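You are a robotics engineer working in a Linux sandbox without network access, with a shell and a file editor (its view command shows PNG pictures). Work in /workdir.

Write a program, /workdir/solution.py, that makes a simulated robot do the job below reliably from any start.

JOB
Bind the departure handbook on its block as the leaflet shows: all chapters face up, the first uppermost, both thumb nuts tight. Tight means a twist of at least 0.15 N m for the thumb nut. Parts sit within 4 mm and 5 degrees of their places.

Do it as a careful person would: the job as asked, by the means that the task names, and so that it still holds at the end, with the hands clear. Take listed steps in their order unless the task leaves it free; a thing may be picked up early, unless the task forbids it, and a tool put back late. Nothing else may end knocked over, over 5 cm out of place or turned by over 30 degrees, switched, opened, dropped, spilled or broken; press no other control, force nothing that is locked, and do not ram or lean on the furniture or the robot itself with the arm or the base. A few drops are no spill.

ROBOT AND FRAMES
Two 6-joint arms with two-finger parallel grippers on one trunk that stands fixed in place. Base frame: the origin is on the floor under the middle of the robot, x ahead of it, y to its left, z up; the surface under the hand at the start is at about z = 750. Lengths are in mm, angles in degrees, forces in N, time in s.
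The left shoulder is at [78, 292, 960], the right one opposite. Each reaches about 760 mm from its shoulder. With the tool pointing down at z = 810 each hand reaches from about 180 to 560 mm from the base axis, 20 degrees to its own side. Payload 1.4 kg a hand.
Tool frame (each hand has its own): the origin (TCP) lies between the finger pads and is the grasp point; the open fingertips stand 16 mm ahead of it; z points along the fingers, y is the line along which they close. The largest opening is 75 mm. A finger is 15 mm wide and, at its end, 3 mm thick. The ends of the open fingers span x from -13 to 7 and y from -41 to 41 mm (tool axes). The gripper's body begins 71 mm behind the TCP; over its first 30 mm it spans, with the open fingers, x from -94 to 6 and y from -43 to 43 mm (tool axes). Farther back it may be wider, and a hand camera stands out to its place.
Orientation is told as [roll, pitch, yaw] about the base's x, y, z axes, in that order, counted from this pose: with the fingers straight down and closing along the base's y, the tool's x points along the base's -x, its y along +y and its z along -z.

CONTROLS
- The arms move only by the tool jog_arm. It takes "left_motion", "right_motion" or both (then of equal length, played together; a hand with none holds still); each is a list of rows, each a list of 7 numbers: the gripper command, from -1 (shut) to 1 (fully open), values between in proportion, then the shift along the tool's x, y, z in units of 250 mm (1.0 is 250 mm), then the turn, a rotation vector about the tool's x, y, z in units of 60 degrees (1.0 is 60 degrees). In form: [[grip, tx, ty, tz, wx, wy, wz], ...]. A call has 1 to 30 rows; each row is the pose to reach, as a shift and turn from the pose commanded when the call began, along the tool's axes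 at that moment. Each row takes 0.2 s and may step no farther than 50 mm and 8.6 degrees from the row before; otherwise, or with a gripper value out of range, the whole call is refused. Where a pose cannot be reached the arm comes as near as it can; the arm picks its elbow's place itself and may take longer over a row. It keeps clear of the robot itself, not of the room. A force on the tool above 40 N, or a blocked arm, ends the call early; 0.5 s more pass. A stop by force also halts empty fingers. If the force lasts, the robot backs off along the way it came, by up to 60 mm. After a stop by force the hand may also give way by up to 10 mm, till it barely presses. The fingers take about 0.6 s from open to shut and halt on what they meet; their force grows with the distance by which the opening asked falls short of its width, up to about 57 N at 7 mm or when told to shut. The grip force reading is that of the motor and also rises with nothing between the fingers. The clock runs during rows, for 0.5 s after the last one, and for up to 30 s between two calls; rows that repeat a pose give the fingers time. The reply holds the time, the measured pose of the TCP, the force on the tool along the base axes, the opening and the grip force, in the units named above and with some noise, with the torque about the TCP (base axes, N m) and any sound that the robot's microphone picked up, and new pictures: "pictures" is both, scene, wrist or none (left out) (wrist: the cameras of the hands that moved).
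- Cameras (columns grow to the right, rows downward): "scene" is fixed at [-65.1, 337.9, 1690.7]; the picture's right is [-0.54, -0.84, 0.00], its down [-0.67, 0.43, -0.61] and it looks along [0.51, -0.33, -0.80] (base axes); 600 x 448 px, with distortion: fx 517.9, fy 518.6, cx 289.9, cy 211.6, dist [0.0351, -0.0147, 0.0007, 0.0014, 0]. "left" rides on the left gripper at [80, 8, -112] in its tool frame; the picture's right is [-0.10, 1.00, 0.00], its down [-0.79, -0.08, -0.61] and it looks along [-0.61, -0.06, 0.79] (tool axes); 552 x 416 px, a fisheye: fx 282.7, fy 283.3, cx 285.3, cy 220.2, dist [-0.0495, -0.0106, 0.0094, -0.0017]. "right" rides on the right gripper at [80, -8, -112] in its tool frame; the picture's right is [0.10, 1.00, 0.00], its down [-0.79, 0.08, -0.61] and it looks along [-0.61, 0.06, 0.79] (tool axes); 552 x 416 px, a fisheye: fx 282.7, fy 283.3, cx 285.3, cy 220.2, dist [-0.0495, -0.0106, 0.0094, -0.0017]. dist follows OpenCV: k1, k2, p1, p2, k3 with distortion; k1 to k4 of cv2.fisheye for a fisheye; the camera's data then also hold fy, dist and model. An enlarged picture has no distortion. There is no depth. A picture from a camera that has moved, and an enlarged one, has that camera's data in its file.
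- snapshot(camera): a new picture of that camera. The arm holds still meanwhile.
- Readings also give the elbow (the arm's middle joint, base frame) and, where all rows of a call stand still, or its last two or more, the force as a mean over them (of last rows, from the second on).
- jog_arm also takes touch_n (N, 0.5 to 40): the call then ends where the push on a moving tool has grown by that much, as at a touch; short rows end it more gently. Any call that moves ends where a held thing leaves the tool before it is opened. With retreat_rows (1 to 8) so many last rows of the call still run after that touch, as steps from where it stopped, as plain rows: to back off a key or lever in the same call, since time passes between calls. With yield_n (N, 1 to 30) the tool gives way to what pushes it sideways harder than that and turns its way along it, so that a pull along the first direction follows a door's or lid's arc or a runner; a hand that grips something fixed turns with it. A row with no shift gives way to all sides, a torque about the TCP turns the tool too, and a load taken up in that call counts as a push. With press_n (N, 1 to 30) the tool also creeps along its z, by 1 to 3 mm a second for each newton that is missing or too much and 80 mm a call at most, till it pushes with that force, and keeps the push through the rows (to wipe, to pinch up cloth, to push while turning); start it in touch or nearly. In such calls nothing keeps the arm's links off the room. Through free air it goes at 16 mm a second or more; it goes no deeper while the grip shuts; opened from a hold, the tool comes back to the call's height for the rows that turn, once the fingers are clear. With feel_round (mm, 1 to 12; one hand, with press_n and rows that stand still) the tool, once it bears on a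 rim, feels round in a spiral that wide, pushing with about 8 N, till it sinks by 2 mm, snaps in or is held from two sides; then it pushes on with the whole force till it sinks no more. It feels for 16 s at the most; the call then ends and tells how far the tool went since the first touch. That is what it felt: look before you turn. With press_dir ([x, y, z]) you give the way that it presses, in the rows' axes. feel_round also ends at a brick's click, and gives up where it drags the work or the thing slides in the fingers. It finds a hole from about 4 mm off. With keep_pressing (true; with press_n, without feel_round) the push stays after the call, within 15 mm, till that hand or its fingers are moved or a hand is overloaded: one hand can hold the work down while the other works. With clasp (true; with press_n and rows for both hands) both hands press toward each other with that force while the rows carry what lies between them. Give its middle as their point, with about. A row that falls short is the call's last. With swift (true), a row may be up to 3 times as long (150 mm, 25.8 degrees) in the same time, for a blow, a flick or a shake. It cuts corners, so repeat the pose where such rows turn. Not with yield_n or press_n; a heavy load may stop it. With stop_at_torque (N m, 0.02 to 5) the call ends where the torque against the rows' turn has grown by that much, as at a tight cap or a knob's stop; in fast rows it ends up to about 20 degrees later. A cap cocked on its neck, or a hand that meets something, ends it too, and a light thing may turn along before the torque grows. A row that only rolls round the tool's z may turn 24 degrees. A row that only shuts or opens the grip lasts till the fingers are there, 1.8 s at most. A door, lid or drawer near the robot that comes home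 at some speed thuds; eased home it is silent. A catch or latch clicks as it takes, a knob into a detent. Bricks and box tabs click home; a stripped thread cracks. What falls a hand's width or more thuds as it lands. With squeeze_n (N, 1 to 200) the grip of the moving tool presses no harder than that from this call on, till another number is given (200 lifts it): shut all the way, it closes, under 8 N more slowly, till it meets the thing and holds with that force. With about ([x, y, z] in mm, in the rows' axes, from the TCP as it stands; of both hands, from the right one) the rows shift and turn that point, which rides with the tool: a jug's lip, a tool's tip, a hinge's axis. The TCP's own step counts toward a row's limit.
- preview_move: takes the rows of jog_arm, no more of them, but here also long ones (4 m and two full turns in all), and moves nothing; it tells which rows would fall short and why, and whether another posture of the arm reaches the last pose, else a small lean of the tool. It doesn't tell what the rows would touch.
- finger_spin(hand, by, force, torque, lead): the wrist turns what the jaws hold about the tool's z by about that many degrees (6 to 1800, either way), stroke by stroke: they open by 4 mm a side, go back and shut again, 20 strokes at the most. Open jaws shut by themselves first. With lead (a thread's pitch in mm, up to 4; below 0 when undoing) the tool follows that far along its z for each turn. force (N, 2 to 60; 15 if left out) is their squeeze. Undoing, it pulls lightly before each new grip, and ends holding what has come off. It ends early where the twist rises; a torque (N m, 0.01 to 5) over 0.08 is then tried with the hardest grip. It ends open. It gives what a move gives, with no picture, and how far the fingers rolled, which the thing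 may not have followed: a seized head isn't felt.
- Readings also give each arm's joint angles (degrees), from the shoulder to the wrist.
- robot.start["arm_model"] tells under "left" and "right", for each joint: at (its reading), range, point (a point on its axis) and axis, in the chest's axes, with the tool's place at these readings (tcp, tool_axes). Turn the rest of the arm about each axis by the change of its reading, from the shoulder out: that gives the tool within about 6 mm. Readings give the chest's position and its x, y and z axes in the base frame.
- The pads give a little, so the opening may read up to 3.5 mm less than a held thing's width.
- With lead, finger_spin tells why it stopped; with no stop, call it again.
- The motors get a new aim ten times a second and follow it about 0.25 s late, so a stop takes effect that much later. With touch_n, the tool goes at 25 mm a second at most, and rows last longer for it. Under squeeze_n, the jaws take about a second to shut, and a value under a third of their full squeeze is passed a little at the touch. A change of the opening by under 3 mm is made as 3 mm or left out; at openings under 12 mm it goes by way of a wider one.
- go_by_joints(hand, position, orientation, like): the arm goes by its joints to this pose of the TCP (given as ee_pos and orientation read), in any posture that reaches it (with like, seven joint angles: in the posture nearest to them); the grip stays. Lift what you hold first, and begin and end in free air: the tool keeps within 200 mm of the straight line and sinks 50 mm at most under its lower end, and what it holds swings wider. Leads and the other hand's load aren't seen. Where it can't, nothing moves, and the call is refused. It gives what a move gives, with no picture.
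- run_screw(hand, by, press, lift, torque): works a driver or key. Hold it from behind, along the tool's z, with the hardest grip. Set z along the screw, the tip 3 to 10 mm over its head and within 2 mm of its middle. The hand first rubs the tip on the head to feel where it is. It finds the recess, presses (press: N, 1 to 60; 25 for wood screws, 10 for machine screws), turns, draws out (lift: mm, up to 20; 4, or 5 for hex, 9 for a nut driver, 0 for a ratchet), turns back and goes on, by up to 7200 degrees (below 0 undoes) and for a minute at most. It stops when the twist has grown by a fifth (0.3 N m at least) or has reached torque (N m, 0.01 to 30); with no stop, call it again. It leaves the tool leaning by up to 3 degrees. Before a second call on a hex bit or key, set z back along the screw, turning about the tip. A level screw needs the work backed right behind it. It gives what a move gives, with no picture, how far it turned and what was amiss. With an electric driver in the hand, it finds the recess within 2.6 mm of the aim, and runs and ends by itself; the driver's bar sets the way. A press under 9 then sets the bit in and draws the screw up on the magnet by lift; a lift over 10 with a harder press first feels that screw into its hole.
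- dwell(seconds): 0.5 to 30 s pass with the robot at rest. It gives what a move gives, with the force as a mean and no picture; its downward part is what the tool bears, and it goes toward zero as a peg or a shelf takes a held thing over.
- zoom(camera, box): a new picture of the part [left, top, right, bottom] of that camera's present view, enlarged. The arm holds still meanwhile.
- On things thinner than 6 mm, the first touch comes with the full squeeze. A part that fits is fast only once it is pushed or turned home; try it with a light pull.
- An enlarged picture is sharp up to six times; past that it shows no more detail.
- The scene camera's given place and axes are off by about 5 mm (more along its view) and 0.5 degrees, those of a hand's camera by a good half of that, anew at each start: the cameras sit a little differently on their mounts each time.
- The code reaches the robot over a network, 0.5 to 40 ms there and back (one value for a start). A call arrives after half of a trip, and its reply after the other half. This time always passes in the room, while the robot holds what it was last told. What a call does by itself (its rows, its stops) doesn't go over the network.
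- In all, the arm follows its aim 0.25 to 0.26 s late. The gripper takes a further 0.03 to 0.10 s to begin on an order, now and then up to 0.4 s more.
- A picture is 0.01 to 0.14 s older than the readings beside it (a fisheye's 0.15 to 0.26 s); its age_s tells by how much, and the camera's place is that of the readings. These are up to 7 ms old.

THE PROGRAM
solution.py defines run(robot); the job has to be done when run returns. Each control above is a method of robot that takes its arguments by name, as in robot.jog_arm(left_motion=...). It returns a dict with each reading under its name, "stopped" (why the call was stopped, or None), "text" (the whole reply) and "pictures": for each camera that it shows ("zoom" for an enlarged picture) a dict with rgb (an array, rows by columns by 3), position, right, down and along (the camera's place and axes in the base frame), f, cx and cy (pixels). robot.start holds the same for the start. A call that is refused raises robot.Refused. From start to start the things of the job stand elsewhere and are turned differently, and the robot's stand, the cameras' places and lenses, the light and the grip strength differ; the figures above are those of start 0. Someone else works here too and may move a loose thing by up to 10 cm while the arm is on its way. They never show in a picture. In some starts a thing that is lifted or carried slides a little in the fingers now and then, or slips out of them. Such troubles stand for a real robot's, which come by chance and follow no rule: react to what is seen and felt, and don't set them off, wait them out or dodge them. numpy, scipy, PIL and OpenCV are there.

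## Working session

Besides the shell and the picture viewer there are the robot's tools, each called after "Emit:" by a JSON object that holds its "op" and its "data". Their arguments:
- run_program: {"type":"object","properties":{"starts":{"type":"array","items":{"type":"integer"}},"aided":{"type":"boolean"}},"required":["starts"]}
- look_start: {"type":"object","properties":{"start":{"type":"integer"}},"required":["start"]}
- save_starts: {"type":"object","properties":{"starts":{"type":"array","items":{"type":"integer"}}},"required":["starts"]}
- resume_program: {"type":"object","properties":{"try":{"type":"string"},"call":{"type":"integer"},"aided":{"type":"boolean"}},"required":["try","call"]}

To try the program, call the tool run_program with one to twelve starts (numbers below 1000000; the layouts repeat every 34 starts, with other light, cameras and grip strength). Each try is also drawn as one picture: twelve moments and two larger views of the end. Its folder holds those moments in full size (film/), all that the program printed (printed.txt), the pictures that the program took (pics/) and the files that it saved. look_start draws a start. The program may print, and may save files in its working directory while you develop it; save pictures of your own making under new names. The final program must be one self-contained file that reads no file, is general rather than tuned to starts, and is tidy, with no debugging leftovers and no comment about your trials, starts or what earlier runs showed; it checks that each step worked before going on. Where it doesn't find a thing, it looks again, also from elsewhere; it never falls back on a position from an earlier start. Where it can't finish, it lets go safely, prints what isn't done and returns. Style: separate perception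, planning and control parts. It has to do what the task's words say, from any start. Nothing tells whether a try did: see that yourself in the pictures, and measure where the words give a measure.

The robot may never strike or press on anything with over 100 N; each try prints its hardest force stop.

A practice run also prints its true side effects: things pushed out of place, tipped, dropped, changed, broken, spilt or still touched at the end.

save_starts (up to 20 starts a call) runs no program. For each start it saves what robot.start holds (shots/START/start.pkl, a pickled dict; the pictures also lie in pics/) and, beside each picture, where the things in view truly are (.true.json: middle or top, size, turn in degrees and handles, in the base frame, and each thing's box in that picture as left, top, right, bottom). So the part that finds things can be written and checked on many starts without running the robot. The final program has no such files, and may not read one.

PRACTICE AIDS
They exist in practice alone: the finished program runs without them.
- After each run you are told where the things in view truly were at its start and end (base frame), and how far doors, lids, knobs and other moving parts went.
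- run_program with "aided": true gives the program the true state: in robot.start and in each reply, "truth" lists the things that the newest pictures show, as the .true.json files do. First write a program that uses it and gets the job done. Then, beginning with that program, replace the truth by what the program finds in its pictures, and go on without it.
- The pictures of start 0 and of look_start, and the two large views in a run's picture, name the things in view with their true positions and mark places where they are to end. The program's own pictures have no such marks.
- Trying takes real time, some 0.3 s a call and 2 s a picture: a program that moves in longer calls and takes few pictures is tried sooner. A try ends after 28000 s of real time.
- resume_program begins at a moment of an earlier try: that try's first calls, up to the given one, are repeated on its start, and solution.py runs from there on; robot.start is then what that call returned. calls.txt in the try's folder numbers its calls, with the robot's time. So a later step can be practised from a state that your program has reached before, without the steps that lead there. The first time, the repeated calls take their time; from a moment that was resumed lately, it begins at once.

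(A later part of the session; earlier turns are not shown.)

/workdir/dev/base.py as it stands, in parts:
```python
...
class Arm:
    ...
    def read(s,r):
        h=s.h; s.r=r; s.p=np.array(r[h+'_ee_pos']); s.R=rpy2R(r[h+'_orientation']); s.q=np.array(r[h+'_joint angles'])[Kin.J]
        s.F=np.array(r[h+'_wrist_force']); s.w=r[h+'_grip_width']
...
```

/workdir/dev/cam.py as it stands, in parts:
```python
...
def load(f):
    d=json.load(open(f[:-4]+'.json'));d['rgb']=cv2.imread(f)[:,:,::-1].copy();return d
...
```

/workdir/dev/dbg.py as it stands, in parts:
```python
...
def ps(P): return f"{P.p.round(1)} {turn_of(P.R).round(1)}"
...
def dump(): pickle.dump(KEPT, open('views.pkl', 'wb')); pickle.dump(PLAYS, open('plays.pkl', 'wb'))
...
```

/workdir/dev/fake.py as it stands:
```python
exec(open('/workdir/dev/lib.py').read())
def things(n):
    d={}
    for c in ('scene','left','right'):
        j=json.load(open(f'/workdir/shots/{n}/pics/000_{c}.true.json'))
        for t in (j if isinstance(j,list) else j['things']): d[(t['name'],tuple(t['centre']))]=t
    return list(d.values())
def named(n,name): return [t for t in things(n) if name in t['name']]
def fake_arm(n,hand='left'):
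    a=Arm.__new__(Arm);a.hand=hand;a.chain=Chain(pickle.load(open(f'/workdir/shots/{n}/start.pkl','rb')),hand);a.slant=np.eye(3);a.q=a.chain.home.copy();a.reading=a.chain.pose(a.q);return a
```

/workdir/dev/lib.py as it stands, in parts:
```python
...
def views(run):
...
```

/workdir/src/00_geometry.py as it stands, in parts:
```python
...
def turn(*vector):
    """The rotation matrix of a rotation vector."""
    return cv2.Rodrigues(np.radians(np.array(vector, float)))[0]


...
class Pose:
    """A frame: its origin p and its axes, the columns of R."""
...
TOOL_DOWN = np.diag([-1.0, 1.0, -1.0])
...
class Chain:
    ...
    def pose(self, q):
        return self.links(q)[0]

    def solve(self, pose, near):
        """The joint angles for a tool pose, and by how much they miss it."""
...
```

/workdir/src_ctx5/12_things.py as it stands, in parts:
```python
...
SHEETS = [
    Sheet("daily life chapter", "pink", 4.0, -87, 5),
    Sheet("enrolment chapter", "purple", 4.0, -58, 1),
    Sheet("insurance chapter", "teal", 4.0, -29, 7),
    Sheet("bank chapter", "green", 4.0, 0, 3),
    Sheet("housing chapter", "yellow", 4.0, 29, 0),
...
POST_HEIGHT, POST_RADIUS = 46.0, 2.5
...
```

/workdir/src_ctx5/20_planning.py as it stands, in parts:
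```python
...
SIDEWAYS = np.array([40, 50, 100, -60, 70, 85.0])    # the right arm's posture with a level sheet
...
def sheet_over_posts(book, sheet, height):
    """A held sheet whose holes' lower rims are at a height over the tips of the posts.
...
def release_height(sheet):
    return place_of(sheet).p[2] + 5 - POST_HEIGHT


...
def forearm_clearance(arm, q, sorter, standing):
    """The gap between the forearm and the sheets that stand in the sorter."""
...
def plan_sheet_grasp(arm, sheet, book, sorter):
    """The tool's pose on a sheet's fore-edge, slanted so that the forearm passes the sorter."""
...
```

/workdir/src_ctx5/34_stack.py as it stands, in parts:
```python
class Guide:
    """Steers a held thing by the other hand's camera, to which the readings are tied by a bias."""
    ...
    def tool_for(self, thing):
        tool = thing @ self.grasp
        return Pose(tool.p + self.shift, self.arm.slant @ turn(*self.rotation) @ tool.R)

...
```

View /workdir/out/a.png

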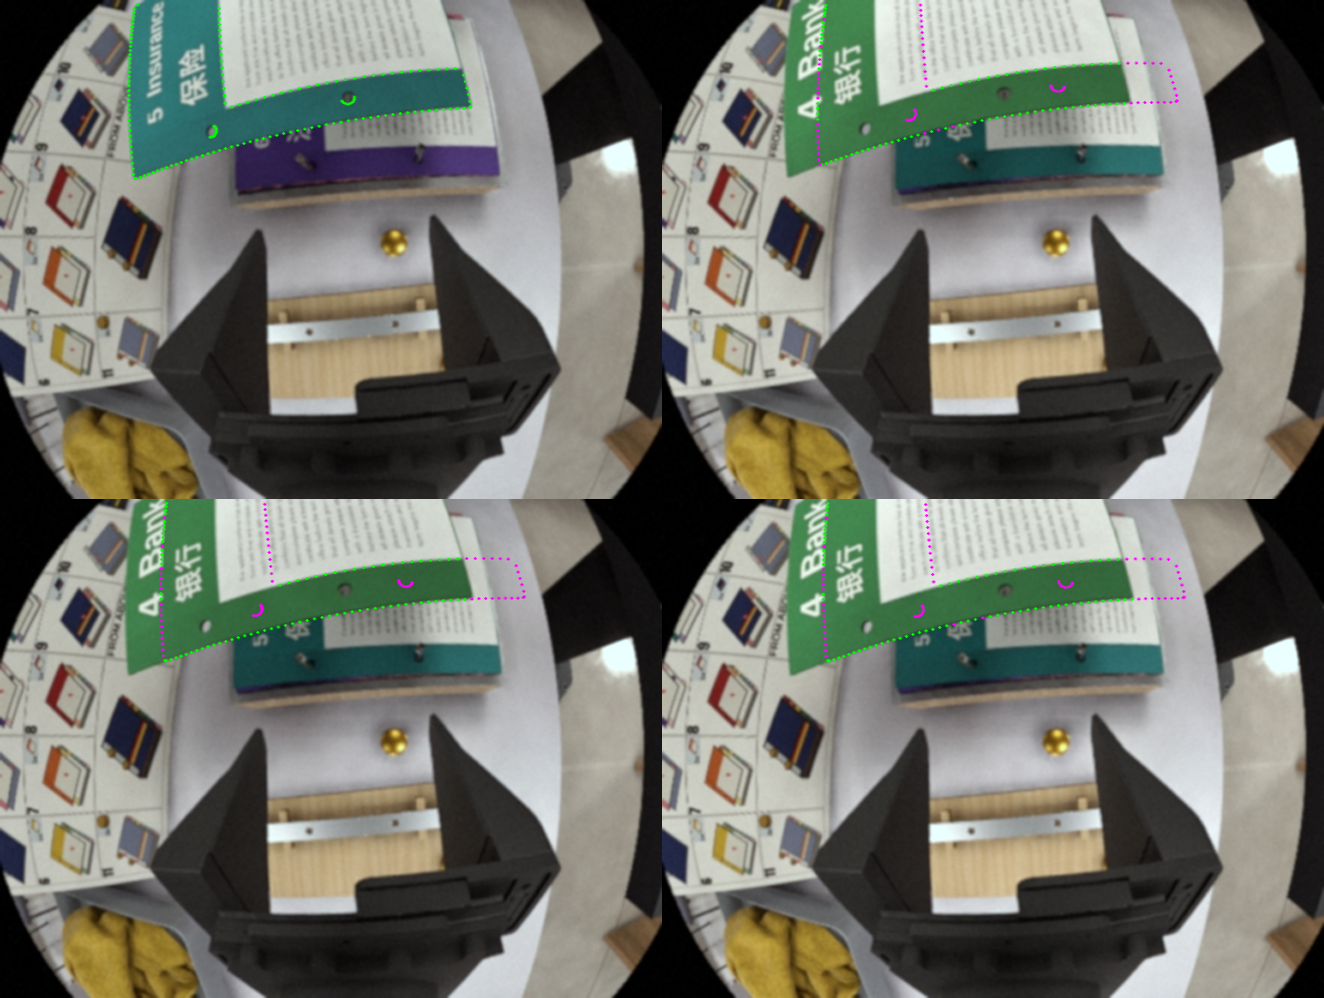

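```bash
cd /workdir && grep -vE "miss|trim" runs/035_start58/log.txt | head -60 | cut -c1-150; grep -h "^hover" runs/035_start*/log.txt | sed 's/[][]//g' | awk '{print $3,$4,$5,$6,$7,$8}' | python3 -c "
import numpy as np,sys
a=np.loadtxt(sys.stdin);print(len(a));print(np.percentile(a,[0,2,10,50,90,98,100],axis=0).round(1))"
```

```text
===== find the sorter and the book 1.5 1
calibrate right [0.98 1.02 0.98] [3.9 -2. -3.5] [0.2 0. -0.1] 0.83
sorter [484. -299.1 914.2] [1.3 -4.3 -10.2] 0.81
calibrate left [0.92 1.05 1.06] [0.5 -1. 0.4] [0.1 -0.1 -0.1] 1.0
book [467.6 123.7 808.1] [-1.1 1.4 5.7] 0.9
book [465.6 122.7 811.4] [0.6 3.8 4.8] 0.97
posts [0.2 0.5 0.8] [0. 0. -0.2] 1.1
===== put on the daily life chapter 5.5 25
sorter [480.4 -306.9 916.7] [-0.3 -0.9 -10.1] 0.82 [0. -0.1 -0.2] [-0. 0.1 -0. ] 0.97
rpre [-3. 3.3 7.7] [1. -0.1 0.5] 0.72
shut 3.2 [2.7 -0.3 0.3]
hover 38.4 [27. -25. 4.4] [-13.1 2.3 5.5] 1.0 bias [0.4 6.1 24.6] [5.5 -1.3 0.3]
posts [0.2 -0.2 0. ] [-0. -0. 0.1] 1.19
align 42.5 [-0.9 2.8 0.1] [-9.1 -0.2 0.6] 1.0 bias [0.8 3.9 29.1] [6.5 -1.3 0.5]
align 44.1 [-0.3 1.4 2. ] [-8.4 0.6 0.1] 1.0 bias [1.4 2.7 28.7] [6.9 -1.4 0.4]
align 46.3 [1.2 0.5 2.1] [-8.4 0.8 -0.1] 1.0 bias [2.2 1.7 28.5] [6.9 -1.7 0.3]
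down 48.7 [-0.7 -0.7 -9.5] [-9.6 2.6 0. ] 0.94 bias [2. 3.2 26.8] [7. -1.4 0.2]
posts [-0.1 -0.5 -0.4] [0. 0. 0.] 0.88
lies [-2.5 -0.2 0.8] [-0.3 0.3 -1.6] 0.95
===== put on the enrolment chapter 59.0 107
sorter [472.1 -294.2 910.6] [2.1 0.7 -10.2] 0.84 [0.3 -0.2 0.2] [0.1 -0. -0.1] 0.95
rpre [-3. 4.4 6.6] [1.2 -0.3 0.5] 0.82
shut 3.2 [0.9 0.5 0. ]
hover 84.4 [32.4 -19. 42.6] [-7.2 -0.5 5. ] 0.97 bias [1.9 3.4 28. ] [5.7 -1.9 0.2]
posts [0.1 0. -0.4] [-0. -0. 0.1] 0.78
align 88.8 [-4.7 -0.6 2.7] [-9.1 -0.2 0.9] 0.99 bias [4.1 3.7 29.2] [6.7 -1.6 -0. ]
align 90.5 [0.9 0. 5.3] [-8.8 -0.2 0.2] 0.99 bias [4.6 2.5 30.2] [6.7 -1.5 -0.1]
down 92.9 [-1. -1.2 -6.9] [-10.1 2.1 0.3] 0.94 bias [5.1 3. 28. ] [6.9 -1.6 -0.2]
posts [-0.7 -0.1 -0.8] [0. 0. -0.4] 0.95
lies [-1.7 -0.6 0.7] [-0.2 0.3 -0.9] 0.97
===== put on the insurance chapter 102.9 219
sorter [480.8 -315.8 910.8] [-3.3 0.3 -9.9] 0.84 [0.2 -0. 0. ] [0.1 0. 0. ] 0.94
rpre [-4.9 4.7 12.3] [1.3 -0.7 0.7] 0.81
shut 3.2 [1.1 -0.9 0.2]
hover 128.4 [40.5 -16.5 41.6] [-7.7 -0.5 4.6] 1.0 bias [5. 3.2 29.6] [6.2 -2.1 -0.2]
posts [0.1 0.1 2. ] [-0. -0. 0.2] 0.98
align 132.7 [-4.5 -1.2 -0.7] [-9.4 0.8 0.8] 0.99 bias [6.9 4.9 29.5] [7.1 -1.7 -0.3]
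align 134.3 [3.3 0.7 7.5] [-8.6 0.3 -0. ] 0.99 bias [7.4 2.6 30.6] [7.3 -1.9 -0.4]
align 136.5 [-0.3 -3. -0.2] [-9.4 1. -0.2] 0.99 bias [6.9 3. 29.3] [7.2 -1.9 -0.3]
align 138.7 [0.5 -0.4 4.4] [-8.9 0.4 0.2] 0.99 bias [7.2 3. 30.7] [7.2 -1.9 -0.2]
down 141.1 [-1. -1.4 -5.9] [-10. 2.2 0.3] 0.92 bias [8. 3.2 28.5] [7.2 -1.6 -0.4]
posts [0.1 -0. -0.4] [-0. -0. 0.2] 1.05
lies [-2. -0.8 -1.1] [-0. 0.1 -1.3] 0.96
===== put on the bank chapter 151.2 367
sorter [478.5 -298.9 915.8] [2.2 -0.7 -10.1] 0.85 [0.2 0.4 0.1] [0. -0. 0.1] 0.94
rpre [-3.6 3.5 5.7] [0.8 -0.1 0.1] 0.79
shut 3.2 [-1.8 -0.7 0. ]
TROUBLE the bank chapter is not seen in the hand
posts [-0.1 0.2 0.4] [0. 0. -0.2] 1.06
posts [0. -0.1 0. ] [0. 0. 0.] 1.06
lies [0. 0. 0.] [0. 0. 0.] 0.0
TROUBLE the bank chapter is not seen in the hand
posts [-0.1 0. 0. ] [0. 0. 0.] 1.05
posts [0. 0.1 0. ] [0. 0. 0.] 1.05
lies [0. 0. 0.] [0. 0. 0.] 0.0
TROUBLE the bank chapter is not seen in the hand
posts [0. -0.1 0. ] [0. 0. 0.] 1.05
posts [-0.1 0. 0. ] [0. 0. 0.] 1.06
lies [0. 0. 0.] [0. 0. 0.] 0.0
TROUBLE the bank chapter is not seen in the hand
94
[[-15.4 -40.    4.4 -14.   -4.3  -6. ]
 [ -7.3 -33.5  13.4 -11.8  -1.9  -3.4]
 [ -4.6 -28.   37.6  -8.5  -1.1  -1. ]
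 [  0.6 -24.3  42.8  -7.8  -0.5   0. ]
 [  5.2 -20.6  47.6  -7.3   0.3   1.1]
 [ 27.8 -16.2  50.4  -7.    2.5   4.7]
 [ 40.5  -6.6  57.6  -6.9   5.1   5.5]]
```

```bash
cd /workdir && cat > dev/t26.py <<'E'
exec(open('/workdir/dev/fake.py').read())
r,n=sys.argv[1],int(sys.argv[2])
V=views(r);P=pickle.load(open(f'runs/{r}/plays.pkl','rb'));ch=fake_arm(n,'right').chain
for i,(h,a,q,k) in enumerate(P):
    if h=='right' and k<len(V) and V[k].tag in sys.argv[3].split(',') and i<int(sys.argv[4]):print(i,V[k].tag,len(a),'aim',a[-1].round(1),'lag',(a[-1]-q).round(1),'dp',(ch.pose(q).p-ch.pose(a[-1]).p).round(0))
E
python3 dev/t26.py 035_start58 24 hover,align 60; ls runs/035_start58; sed -n 14,30p runs/035_start58/calls.txt | cut -c1-200
```

```text
6 hover 8 aim [ -6.6   4.5 130.8  -5.   89.9   4.4] lag [ 0.   1.3  0.8 -1.5 -0.8  0.8] dp [ 0. -3. 10.]
7 hover 4 aim [ -6.6   3.2 129.8  -3.6  90.7   3.8] lag [ 0.   0.1 -0.  -0.3 -0.2  0.1] dp [-1. -1. -0.]
8 hover 16 aim [-6.6 -1.6 92.4 38.4 90.5  3.6] lag [-0.1  0.7 -1.6  0.7 -0.4 -0.1] dp [-3.  0. -5.]
9 hover 30 aim [ 25.9  30.1 124.1 -61.8  66.9  83.4] lag [ 0.4  1.2 -1.8 -3.4  1.1  1.4] dp [ -8.  -6. -15.]
10 hover 7 aim [ 28.7  40.4 122.  -70.1  69.6  83.3] lag [ 0.4  1.3 -1.7 -3.2  0.8  1.1] dp [ -6.  -6. -11.]
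11 align 15 aim [ 36.3  44.7 129.3 -87.3  81.9  87.5] lag [ 0.1  1.1 -1.4 -3.1  0.9  1. ] dp [ -5.  -2. -12.]
12 align 5 aim [ 36.2  43.4 131.8 -87.8  82.9  89.2] lag [ 0.  -0.2  0.7 -3.   1.3  1.3] dp [ -1.   3. -11.]
13 align 8 aim [ 35.4  43.5 130.8 -87.8  81.9  88.4] lag [-0.5 -0.1 -0.4 -3.   0.2  0.6] dp [ -5.   3. -16.]
23 hover 8 aim [ 15.3   9.7 124.8  -1.9 104.5  19.9] lag [ 0.4  1.   1.4 -1.9 -0.9  0.5] dp [ 3. -5. 12.]
24 hover 4 aim [ 14.9   8.4 123.3  -0.2 105.4  19.2] lag [ 0.1 -0.2  0.1 -0.3 -0.1 -0.1] dp [-1. -1. -2.]
25 hover 16 aim [ 15.    4.   85.6  41.7 105.6  19.5] lag [ 0.2  0.8 -1.6  0.7  0.2  0.3] dp [-3. -2. -4.]
26 hover 30 aim [ 24.3  29.  124.5 -68.   64.8  88.2] lag [ 0.3  1.1 -1.9 -3.5  1.3  1.2] dp [ -8.  -3. -16.]
27 hover 8 aim [ 28.5  41.3 121.3 -77.1  69.   88.4] lag [ 0.5  1.  -1.4 -3.   1.2  1.4] dp [ -4.  -5. -12.]
28 align 17 aim [ 35.9  44.2 129.9 -87.8  80.8  87. ] lag [ 0.2  0.9 -1.3 -3.1  1.   0.5] dp [ -5.  -3. -12.]
29 align 5 aim [ 35.7  42.8 129.2 -83.9  81.6  88.5] lag [ 0.1 -0.1 -1.5 -0.1  1.   1.6] dp [ -7.  -2. -11.]
38 hover 8 aim [-18.    3.8 134.2 -12.   80.8  -3.4] lag [-0.   1.   1.  -1.6 -1.1  0.6] dp [ 1. -4.  9.]
39 hover 4 aim [-18.1   2.5 133.  -10.5  81.9  -4.1] lag [-0.1 -0.2 -0.2 -0.  -0.1 -0. ] dp [-1.  1. -3.]
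40 hover 16 aim [-18.1  -4.3  96.5  32.2  81.7  -4.1] lag [-0.1  1.1 -2.5  1.3 -0.2 -0.2] dp [-4.  2. -7.]
41 hover 30 aim [ 23.1  23.8 127.5 -66.2  69.5  87.9] lag [ 0.5  1.2 -2.  -3.5  1.3  1.3] dp [ -7.  -4. -17.]
42 hover 10 aim [ 30.4  40.9 122.5 -78.4  76.8  88.3] lag [ 0.5  1.  -1.6 -2.9  1.2  1.3] dp [ -4.  -5. -13.]
43 align 17 aim [ 38.1  43.6 131.8 -87.8  88.2  87.4] lag [ 0.   1.3 -1.6 -2.4  0.7  0.3] dp [-6. -2. -7.]
44 align 5 aim [ 38.   42.1 131.  -86.3  89.2  88.9] lag [ 0.1 -0.  -1.4 -1.   1.   1.3] dp [ -6.  -2. -13.]
45 align 8 aim [ 37.9  42.  134.3 -87.8  87.   86.8] lag [-0.1 -0.4  0.8 -2.1 -1.3 -0.5] dp [ 5.  0. -7.]
46 align 8 aim [ 37.9  42.2 131.6 -87.8  86.7  87.7] lag [ 0.  -0.  -1.3 -2.2 -1.   0.4] dp [ -1.  -5. -17.]
56 hover 8 aim [  4.4   8.3 123.6   3.9  97.2  12.8] lag [ 0.1  1.2  0.8 -1.5 -0.5  0.7] dp [ 0. -2. 10.]
57 hover 4 aim [  4.4   6.7 122.5   5.3  97.9  12.1] lag [ 0.1 -0.2 -0.2 -0.3  0.2  0.1] dp [-2. -1. -3.]
58 hover 16 aim [ 4.2  4.3 83.1 47.5 97.7 12.1] lag [-0.1  1.1 -2.   1.   0.   0.2] dp [-4.  1. -3.]
59 hover 30 aim [ 22.6  31.1 120.2 -65.7  59.   88.2] lag [ 0.2  1.  -1.7 -3.   1.   1.2] dp [ -7.  -2. -13.]
calls.txt
film
film.png
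log.txt
pics
plays.pkl
printed.txt
solution.py
views.pkl
14 22.5 s snapshot
15 24.8 s jog_arm
16 26.1 s jog_arm
17 29.9 s jog_arm
18 36.5 s jog_arm
19 38.4 s jog_arm
20 38.5 s snapshot
21 38.8 s zoom
22 42.5 s jog_arm
23 42.5 s snapshot
24 44.1 s jog_arm
25 44.1 s snapshot
26 46.3 s jog_arm
27 46.3 s snapshot
28 48.7 s jog_arm
29 48.7 s snapshot
30 51.5 s jog_arm
```

```bash
cd /workdir && sed -n 1,58p runs/035_start53/log.txt | cut -c1-135; python3 dev/t26.py 035_start53 19 align 22
```

```text
===== find the sorter and the book 1.5 2
calibrate right [0.98 1.04 1.03] [-2.4 2.4 1. ] [-0.2 0.1 0. ] 0.9
sorter [463.6 -289.9 909.9] [0.6 -3.3 12.6] 0.76
calibrate left [0.93 1.01 1.02] [-0.7 0.7 1.7] [-0.2 0.2 0.1] 0.97
book [394.6 125.9 807.2] [1.6 1.6 -4.4] 0.97
book [399.5 112.6 814.1] [-1.4 -1.3 -4. ] 1.0
posts [-0.3 0.2 0.4] [-0. -0. -0.1] 1.17
===== put on the daily life chapter 5.5 26
sorter [454.1 -303.2 910.4] [-2.1 -0.9 12.8] 0.87 [0.2 0.1 -0.2] [-0.1 0.1 -0. ] 0.95
rpre [-3.3 0.3 4.1] [-0.6 0.4 -0.1] 0.76
shut 3.2 [-0.9 -0.1 -0.1]
hover 42.7 [5.3 -29.1 14.3] [-9.6 5.1 -3.8] 1.0 bias [2.1 5.1 22.6] [1.1 -5.4 4.8]
posts [-0.1 -0. 0. ] [-0. -0. -0.1] 1.19
align 45.8 [7.9 -1.2 2. ] [-8.7 1.2 -0.7] 1.0 bias [-1.1 5.1 22.7] [1.6 -5.6 4.9]
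miss [7.3 -0.6 7.3 -1.7]
trim [-6.9 1.7 3. 0.7 -1.2 0.7] [0.59 -0. 0.73 -1.68 0. -0.52] [0.51 -0.12 0.77 -0.55 0.23 -0.11]
align 47.4 [2.8 -1.1 0.7] [-8.8 1.1 -0.4] 1.0 bias [-1.8 5.4 23. ] [1.5 -5.5 4.8]
miss [2.3 -0.6 2.3 -1.2]
trim [-1.8 1.3 4.3 0.8 -1.1 0.4] [0.14 0. 0. -0.97 -0.21 -0.35] [0.2 0.02 -0.12 -0.01 -0.21 -0.19]
align 49.6 [0.6 0.3 0.3] [-8.7 0.8 -0.1] 1.0 bias [-1.7 5.6 23.8] [1.4 -5.4 5. ]
miss [0.2 0.7 0.2 0.5]
trim [0.2 -0.2 4.7 0.7 -0.8 0.1] [0. 0. 0.12 -1.17 0. -0.4 ] [-0.05 0.08 0.17 -0.15 0.07 -0.22]
align 51.8 [0.4 -0. -1.1] [-9. 0.6 -0. ] 0.97 bias [-1.6 4.9 23.5] [1.5 -5.3 4.8]
miss [0.1 0.4 0.1 0.3]
trim [0.5 0.1 6.2 1. -0.6 0.1] [0. 0. 0. -1.1 0. 0. ] [-0.01 -0.09 -0.01 0.1 0.09 0. ]
align 53.4 [0.4 -0. -1.1] [-9. 0.6 -0. ] 0.97 bias [-1.2 4.8 23.8] [1.5 -5.3 4.7]
miss [0.1 0.4 0.1 0.3]
trim [0.5 0.1 6.1 1. -0.5 0.1] [0. 0. 0. -1.08 0. 0. ] [-0.01 -0.02 -0.02 0.04 -0.01 -0. ]
align 55.0 [0.4 -0. -1.1] [-9. 0.6 -0. ] 0.98 bias [-1.1 4.8 24. ] [1.5 -5.3 4.7]
miss [0.1 0.4 0.1 0.3]
trim [0.5 0.1 6.1 1. -0.6 0.1] [0. 0. 0. -1.09 0. 0. ] [0. 0.03 -0. -0.03 0.01 -0.1 ]
align 56.5 [0.3 -0. -1.2] [-9.1 0.6 -0. ] 0.98 bias [-1.1 4.8 23.6] [1.5 -5.4 4.7]
miss [0.1 0.4 0.1 0.3]
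trim [0.5 0.1 6.2 1.1 -0.6 0.1] [0. 0. 0. -1.1 0. 0. ] [0. 0. 0. 0. 0. 0.]
align 58.1 [0.4 -0. -1.2] [-9.2 0.6 -0. ] 0.98 bias [-1.1 4.8 23.5] [1.6 -5.4 4.7]
miss [0.1 0.4 0.1 0.3]
trim [0.5 0.1 6.2 1.2 -0.6 0.1] [0. 0. 0. -1.11 0. 0. ] [0. 0. 0. 0. 0. 0.]
align 59.7 [0.3 -0. -1.2] [-9.2 0.6 -0. ] 0.98 bias [-1.1 4.8 23.5] [1.6 -5.5 4.7]
miss [0.1 0.4 0.1 0.3]
trim [0.5 0.1 6.2 1.2 -0.6 0.1] [0. 0. 0. -1.11 0. 0. ] [0. 0. 0. 0. 0. 0.]
align 61.3 [0.3 -0.1 -1.2] [-9.2 0.6 -0. ] 0.97 bias [-1.1 4.8 23.6] [1.6 -5.4 4.7]
miss [0.1 0.4 0.1 0.3]
trim [0.5 0.1 6.3 1.2 -0.6 0.1] [0. 0. 0. -1.12 0. 0. ] [0. 0. 0. 0. 0. 0.]
align 62.9 [0.3 0. -1.3] [-9.1 0.6 -0. ] 0.98 bias [-1.1 4.7 23.7] [1.5 -5.4 4.7]
miss [0.1 0.5 0.1 0.4]
trim [0.5 -0. 6.3 1.1 -0.6 0.1] [0. 0. 0. -1.1 0. 0. ] [0. 0. 0. 0. 0. 0.]
align 64.4 [0.3 0.1 -1.2] [-9.1 0.7 -0.1] 0.97 bias [-1.1 4.7 23.6] [1.5 -5.5 4.8]
miss [0.1 0.5 0.1 0.4]
trim [0.5 -0. 6.2 1.1 -0.7 0.1] [0. 0. 0. -1.09 0. 0. ] [0. 0. 0. 0. 0. 0.]
align 66.0 [0.3 0.1 -1.2] [-9.1 0.7 -0.1] 0.97 bias [-1. 4.7 23.7] [1.5 -5.5 4.8]
miss [0.1 0.5 0.1 0.3]
trim [0.5 -0. 6.2 1.1 -0.7 0.1] [0. 0. 0. -1.1 0. 0. ] [0. 0. 0. 0. 0. 0.]
align 67.6 [0.3 0. -1.2] [-9.1 0.7 -0.1] 0.98 bias [-1. 4.7 23.6] [1.6 -5.5 4.8]
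miss [0.1 0.5 0.1 0.3]
trim [0.5 -0. 6.3 1.1 -0.7 0.1] [0. 0. 0. -1.1 0. 0. ] [0. 0. 0. 0. 0. 0.]
align 69.2 [0.3 0. -1.2] [-9.1 0.6 -0.1] 0.98 bias [-1. 4.7 23.8] [1.5 -5.4 4.7]
miss [0.1 0.5 0.1 0.3]
trim [0.5 -0. 6.2 1.1 -0.6 0.1] [0. 0. 0. -1.09 0. 0. ] [0. 0. 0. 0. 0. 0.]
13 align 12 aim [ 38.2  41.1 136.4 -87.8  77.8  81.7] lag [ 0.2  1.1 -1.3 -2.6 -0.7  0.1] dp [-1. -6. -8.]
14 align 5 aim [ 39.1  39.7 139.3 -87.8  78.6  81.1] lag [ 0.6 -0.2  0.7 -2.  -0.1 -0.4] dp [ 6. -2. -5.]
15 align 8 aim [ 39.2  39.6 138.2 -87.8  77.5  81. ] lag [ 0.6 -0.3 -0.2 -2.  -1.  -0.4] dp [  5.  -6. -11.]
16 align 8 aim [ 38.8  39.6 139.3 -87.8  78.6  80.7] lag [ 0.2 -0.4  0.7 -1.9  0.  -0.5] dp [ 3.  0. -7.]
17 align 5 aim [ 38.8  39.7 138.2 -87.8  78.7  81.4] lag [ 0.2 -0.2 -0.4 -2.   0.   0.2] dp [ -1.  -2. -11.]
18 align 5 aim [ 38.8  39.6 138.2 -87.8  78.7  81.4] lag [ 0.2 -0.3 -0.4 -2.   0.1  0.2] dp [ -1.  -2. -12.]
19 align 5 aim [ 38.7  39.6 138.2 -87.8  78.7  81.4] lag [ 0.2 -0.3 -0.4 -2.   0.1  0.3] dp [ -1.  -2. -13.]
20 align 5 aim [ 38.7  39.6 138.2 -87.8  78.7  81.3] lag [ 0.2 -0.3 -0.4 -2.   0.1  0.2] dp [ -1.  -2. -12.]
21 align 5 aim [ 38.7  39.6 138.2 -87.8  78.7  81.3] lag [ 0.2 -0.3 -0.4 -2.   0.1  0.2] dp [ -1.  -2. -12.]
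```

```bash
cd /workdir && cat > dev/t27.py <<'E'
exec(open('/workdir/dev/fake.py').read())
import re,os
B=[]
for d in sorted(glob.glob('runs/03[05]_*')):
    L=open(d+'/log.txt').read().split('\n')
    a=[l for l in L if l.startswith('align') and 'bias' in l]
    if not a:continue
    f=lambda s:np.array(re.findall(r'-?\d+\.?\d*',s),float)
    b=f(a[0].split('bias')[1]);bk=f([l for l in L if l.startswith('book')][1])
    n=int(d.split('start')[1])%34;c=named(n,'back cover')[0]['centre']
    B.append((b,bk[:3]-[c[0],c[1],813],bk[5]))
    P=pickle.load(open(d+'/plays.pkl','rb'));Q=np.array([q for h,a,q,k in P if h=='right'])
    print(os.path.basename(d),n,c[:2],b,B[-1][1].round(),bk[5],'minJ4',Q[:,3].min().round(1))
pickle.dump(B,open('/tmp/B.pkl','wb'))
for n in range(34):
    c=named(n,'back cover')[0]['centre']
    if c[1]>130:continue
    a=fake_arm(n,'right');s=named(n,'sorter')[0];sorter=Pose([*s['centre'][:2],904],turn(0,0,s['yaw']+90));out=[]
    for b,db,yaw in B:
        book=Pose(np.array([c[0],c[1],813])+db,turn(0,0,yaw));g=Guide(a);g.shift,g.rotation=b[:3],b[3:]
        g.grasp=plan_sheet_grasp(a,SHEETS[0],book,sorter)
        r=[a.solve(g.tool_for(sheet_over_posts(book,SHEETS[0],h)),SIDEWAYS) for h in (5,release_height(SHEETS[0]))]
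        out.append((min(q[3] for q,m in r),max(m for q,m in r)))
    out=np.array(out);print(n,c[:2],'J4',np.percentile(out[:,0],[0,20,50,100]).round(1),'miss>2:',(out[:,1]>2).sum(),'<-84.7',(out[:,0]<-84.7).sum(),'of',len(B),ps(g.grasp))
E
python3 dev/t27.py
```

```text
030_start36 2 [408.0, 219.0] [16.1 -1.9 -3.5 -0.3  0.8  2.3] [-5.  2. -1.] -1.9 minJ4 -72.5
030_start37 3 [408.0, 119.0] [-1.   1.8  3.8  1.5  0.  -1.3] [ 0. -1. -1.] 0.4 minJ4 -84.9
030_start38 4 [458.0, 169.0] [ 1.1  4.7 13.   2.  -3.   4.7] [-3. -9.  3.] -3.4 minJ4 -74.2
030_start41 7 [408.0, 169.0] [7.7 1.9 2.2 0.9 0.3 3.8] [-5. -6.  4.] -2.0 minJ4 -81.8
030_start43 9 [408.0, 169.0] [13.5 -1.2 -2.1 -1.6 -0.2  1.1] [-5. -7.  1.] -1.7 minJ4 -76.1
030_start48 14 [458.0, 219.0] [ 11.1 -11.6   8.5   2.6   1.9   2. ] [-9.  6. -6.] -0.8 minJ4 -65.8
030_start49 15 [408.0, 69.0] [ 1.5 -1.4 -2.1  0.1 -1.   2.3] [-4.  2.  2.] -0.6 minJ4 -84.3
030_start52 18 [508.0, 169.0] [-18.1   8.   21.5  -0.3  -5.9  -2.6] [-0. -2. -3.] 1.5 minJ4 -73.2
030_start55 21 [508.0, 219.0] [ 30.    0.5 -14.2  -2.    3.6   3.6] [-11.   0.  -9.] -2.7 minJ4 -64.3
030_start66 32 [458.0, 169.0] [ 1.4  4.5 16.3  2.3 -2.5  2.8] [-6. -8.  3.] -3.0 minJ4 -79.8
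030_start69 1 [458.0, 219.0] [-1.3 -0.8 -8.3 -1.  -5.2  0.7] [ 5. -1.  4.] 1.2 minJ4 -74.7
030_start95 27 [408.0, 119.0] [16.4  3.3  6.4  1.3 -0.4  3.2] [-9. -3. -1.] -3.9 minJ4 -83.1
035_start100 32 [458.0, 169.0] [ 2.2  5.6 16.5  2.4 -2.1  3.5] [-7. -8.  3.] -3.0 minJ4 -79.0
035_start39 5 [408.0, 219.0] [ 13.6  -4.1 -15.1  -0.1   4.3  -2.6] [ 2.  7. -0.] 0.8 minJ4 -69.8
035_start51 17 [408.0, 269.0] [ 2.6 -2.1 12.5  1.  -1.9  1. ] [-5.  4. -3.] -0.9 minJ4 -65.3
035_start53 19 [408.0, 119.0] [-1.1  5.1 22.7  1.6 -5.6  4.9] [-8. -6.  1.] -4.0 minJ4 -86.2
035_start58 24 [458.0, 119.0] [ 0.8  3.9 29.1  6.5 -1.3  0.5] [ 8.  4. -2.] 4.8 minJ4 -86.7
035_start60 26 [458.0, 219.0] [-18.7  -2.3  23.7   6.5  -1.3  -0.2] [4. 0. 4.] 0.7 minJ4 -75.5
035_start64 30 [458.0, 269.0] [-7.7 -3.1 20.2  4.7 -1.1 -2.3] [-4. 10. -5.] 1.1 minJ4 -63.7
035_start79 11 [458.0, 69.0] [ 2.7  2.6  2.3 -0.3  0.  -1.8] [ 2. -0. -6.] 0.6 minJ4 -77.2
035_start83 15 [408.0, 69.0] [ 0.2  1.  -1.4  0.2 -1.   2.5] [-4.  2.  2.] -0.7 minJ4 -84.2
035_start88 20 [458.0, 269.0] [ 1.5 -7.5  0.5  3.8  3.1 -2.2] [4. 1. 3.] 1.0 minJ4 -58.6
035_start89 21 [508.0, 219.0] [ 33.   -1.5 -15.   -1.5   3.6   3. ] [-14.   2. -10.] -2.8 minJ4 -64.9
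035_start99 31 [508.0, 219.0] [-21.5  -2.   11.7   2.3  -2.4  -1.6] [11. -3.  9.] 2.1 minJ4 -65.7
3 [408.0, 119.0] J4 [-88.  -88.  -86.  -75.1] miss>2: 8 <-84.7 15 of 24 [ 10. -62.   0.] [49.  94.2 94.2]
6 [458.0, 69.0] J4 [-86.7 -82.2 -79.4 -71. ] miss>2: 0 <-84.7 3 of 24 [  0. -62.   0.] [ 37.9 104.1 104.1]
8 [458.0, 69.0] J4 [-88.  -87.8 -83.6 -73.9] miss>2: 4 <-84.7 11 of 24 [  0. -62.   0.] [45.5 97.5 97.5]
10 [458.0, 69.0] J4 [-88.  -88.  -85.2 -73.9] miss>2: 5 <-84.7 13 of 24 [  0. -62.   0.] [49.  94.2 94.2]
11 [458.0, 69.0] J4 [-86.7 -84.2 -79.4 -71. ] miss>2: 0 <-84.7 5 of 24 [  0. -62.   0.] [ 41.8 100.8 100.8]
13 [458.0, 119.0] J4 [-84.4 -80.9 -77.8 -67.5] miss>2: 0 <-84.7 0 of 24 [  0. -62.   0.] [45.5 97.5 97.5]
15 [408.0, 69.0] J4 [-88.  -88.  -85.1 -72.8] miss>2: 5 <-84.7 13 of 24 [-10. -62.   0.] [ 37.9 104.1 104.1]
19 [408.0, 119.0] J4 [-88.  -86.  -83.2 -72.8] miss>2: 1 <-84.7 9 of 24 [  0. -62.   0.] [ 37.9 104.1 104.1]
24 [458.0, 119.0] J4 [-84.4 -80.5 -76.5 -67.5] miss>2: 0 <-84.7 0 of 24 [  0. -62.   0.] [ 41.8 100.8 100.8]
25 [458.0, 119.0] J4 [-86.2 -82.3 -77.7 -69.2] miss>2: 0 <-84.7 1 of 24 [  0. -62.   0.] [ 41.8 100.8 100.8]
27 [408.0, 119.0] J4 [-88.  -88.  -86.4 -73.9] miss>2: 7 <-84.7 15 of 24 [ 10. -62.   0.] [49.  94.2 94.2]
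28 [408.0, 119.0] J4 [-88.  -88.  -86.3 -73.8] miss>2: 7 <-84.7 15 of 24 [ 10. -62.   0.] [49.  94.2 94.2]
33 [508.0, 119.0] J4 [-76.5 -72.9 -68.1 -59.4] miss>2: 0 <-84.7 0 of 24 [  0. -62.   0.] [ 41.8 100.8 100.8]
```

```bash
cd /workdir; cat > dev/t28.py <<'E'
exec(open('/workdir/dev/fake.py').read())
for n in (3,28,10,15):
    c=named(n,'back cover')[0]['centre'];a=fake_arm(n,'right');a.chain.low[3]=-120
    s=named(n,'sorter')[0];sorter=Pose([*s['centre'][:2],904],turn(0,0,s['yaw']+90));book=Pose([c[0],c[1],813])
    print(n,c,s['centre'],s['yaw'],a.chain.low,a.chain.high)
    for slant in (25,35,45,55):
        row=[]
        for along,pitch in ((-10,8),(10,8),(30,8),(10,12),(10,16)):
            grasp=Pose([along,-62,0],turn(0,0,-slant)@turn(90,0,0)@TOOL_DOWN)
            T=book@Pose([0,62,POST_HEIGHT],turn(-pitch,0,0))@Pose([0,-62,2])@grasp
            q,m=a.solve(T,SIDEWAYS);row.append(f"u{along} p{pitch}: J4 {q[3]:.0f} J3 {q[2]:.0f} gap {forearm_clearance(a,q,sorter,SHEETS[1:]):.0f}")
        print(' ',slant,' | '.join(row))
E
python3 dev/t28.py
```

```text
3 [408.0, 119.0, 835.0] [405.0, -305.0, 778.0] -100.0 [-148.  -88.    2. -120.    2. -118.] [173. 118. 175.  88. 178. 118.]
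  25 u-10 p8: J4 -75 J3 130 gap -11 | u10 p8: J4 -72 J3 126 gap -12 | u30 p8: J4 -69 J3 121 gap -7 | u10 p12: J4 -63 J3 126 gap 1 | u10 p16: J4 -53 J3 125 gap 22
  35 u-10 p8: J4 -81 J3 135 gap 8 | u10 p8: J4 -78 J3 131 gap -2 | u30 p8: J4 -75 J3 126 gap -7 | u10 p12: J4 -70 J3 131 gap 6 | u10 p16: J4 -61 J3 130 gap 23
  45 u-10 p8: J4 -86 J3 138 gap 32 | u10 p8: J4 -83 J3 134 gap 19 | u30 p8: J4 -80 J3 130 gap 9 | u10 p12: J4 -75 J3 135 gap 23 | u10 p16: J4 -67 J3 134 gap 34
  55 u-10 p8: J4 -89 J3 140 gap 55 | u10 p8: J4 -86 J3 136 gap 42 | u30 p8: J4 -83 J3 132 gap 31 | u10 p12: J4 -79 J3 136 gap 45 | u10 p16: J4 -72 J3 136 gap 52
28 [408.0, 119.0, 835.0] [399.0, -294.0, 778.0] -87.0 [-148.  -88.    2. -120.    2. -118.] [173. 118. 175.  88. 178. 118.]
  25 u-10 p8: J4 -75 J3 130 gap -4 | u10 p8: J4 -72 J3 126 gap -3 | u30 p8: J4 -69 J3 121 gap -2 | u10 p12: J4 -63 J3 126 gap 8 | u10 p16: J4 -53 J3 125 gap 28
  35 u-10 p8: J4 -81 J3 135 gap 2 | u10 p8: J4 -78 J3 131 gap 2 | u30 p8: J4 -75 J3 126 gap 3 | u10 p12: J4 -70 J3 131 gap 11 | u10 p16: J4 -61 J3 130 gap 27
  45 u-10 p8: J4 -86 J3 138 gap 18 | u10 p8: J4 -83 J3 134 gap 13 | u30 p8: J4 -80 J3 130 gap 12 | u10 p12: J4 -75 J3 135 gap 18 | u10 p16: J4 -67 J3 134 gap 31
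  55 u-10 p8: J4 -89 J3 140 gap 39 | u10 p8: J4 -86 J3 136 gap 32 | u30 p8: J4 -83 J3 132 gap 27 | u10 p12: J4 -79 J3 136 gap 35 | u10 p16: J4 -72 J3 136 gap 44
10 [458.0, 69.0, 835.0] [452.0, -342.0, 778.0] -100.0 [-148.  -88.    2. -120.    2. -118.] [173. 118. 175.  88. 178. 118.]
  25 u-10 p8: J4 -70 J3 124 gap -11 | u10 p8: J4 -66 J3 119 gap -14 | u30 p8: J4 -63 J3 114 gap -9 | u10 p12: J4 -57 J3 119 gap 1 | u10 p16: J4 -47 J3 118 gap 23
  35 u-10 p8: J4 -77 J3 130 gap 11 | u10 p8: J4 -74 J3 125 gap -1 | u30 p8: J4 -70 J3 120 gap -8 | u10 p12: J4 -65 J3 126 gap 7 | u10 p16: J4 -57 J3 125 gap 24
  45 u-10 p8: J4 -83 J3 135 gap 36 | u10 p8: J4 -80 J3 130 gap 22 | u30 p8: J4 -76 J3 126 gap 10 | u10 p12: J4 -72 J3 131 gap 26 | u10 p16: J4 -64 J3 130 gap 37
  55 u-10 p8: J4 -87 J3 138 gap 60 | u10 p8: J4 -84 J3 134 gap 47 | u30 p8: J4 -81 J3 129 gap 34 | u10 p12: J4 -78 J3 134 gap 49 | u10 p16: J4 -71 J3 134 gap 55
15 [408.0, 69.0, 835.0] [416.0, -352.0, 778.0] -103.0 [-148.  -88.    2. -120.    2. -118.] [173. 118. 175.  88. 178. 118.]
  25 u-10 p8: J4 -78 J3 136 gap 3 | u10 p8: J4 -75 J3 131 gap -7 | u30 p8: J4 -71 J3 127 gap -10 | u10 p12: J4 -65 J3 131 gap 5 | u10 p16: J4 -55 J3 131 gap 25
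  35 u-10 p8: J4 -85 J3 141 gap 27 | u10 p8: J4 -82 J3 137 gap 13 | u30 p8: J4 -79 J3 133 gap 1 | u10 p12: J4 -73 J3 137 gap 19 | u10 p16: J4 -64 J3 137 gap 33
  45 u-10 p8: J4 -91 J3 145 gap 48 | u10 p8: J4 -88 J3 141 gap 37 | u30 p8: J4 -84 J3 137 gap 24 | u10 p12: J4 -80 J3 142 gap 40 | u10 p16: J4 -71 J3 141 gap 49
  55 u-10 p8: J4 -95 J3 147 gap 74 | u10 p8: J4 -92 J3 144 gap 61 | u30 p8: J4 -89 J3 140 gap 47 | u10 p12: J4 -85 J3 144 gap 63 | u10 p16: J4 -77 J3 144 gap 69
```

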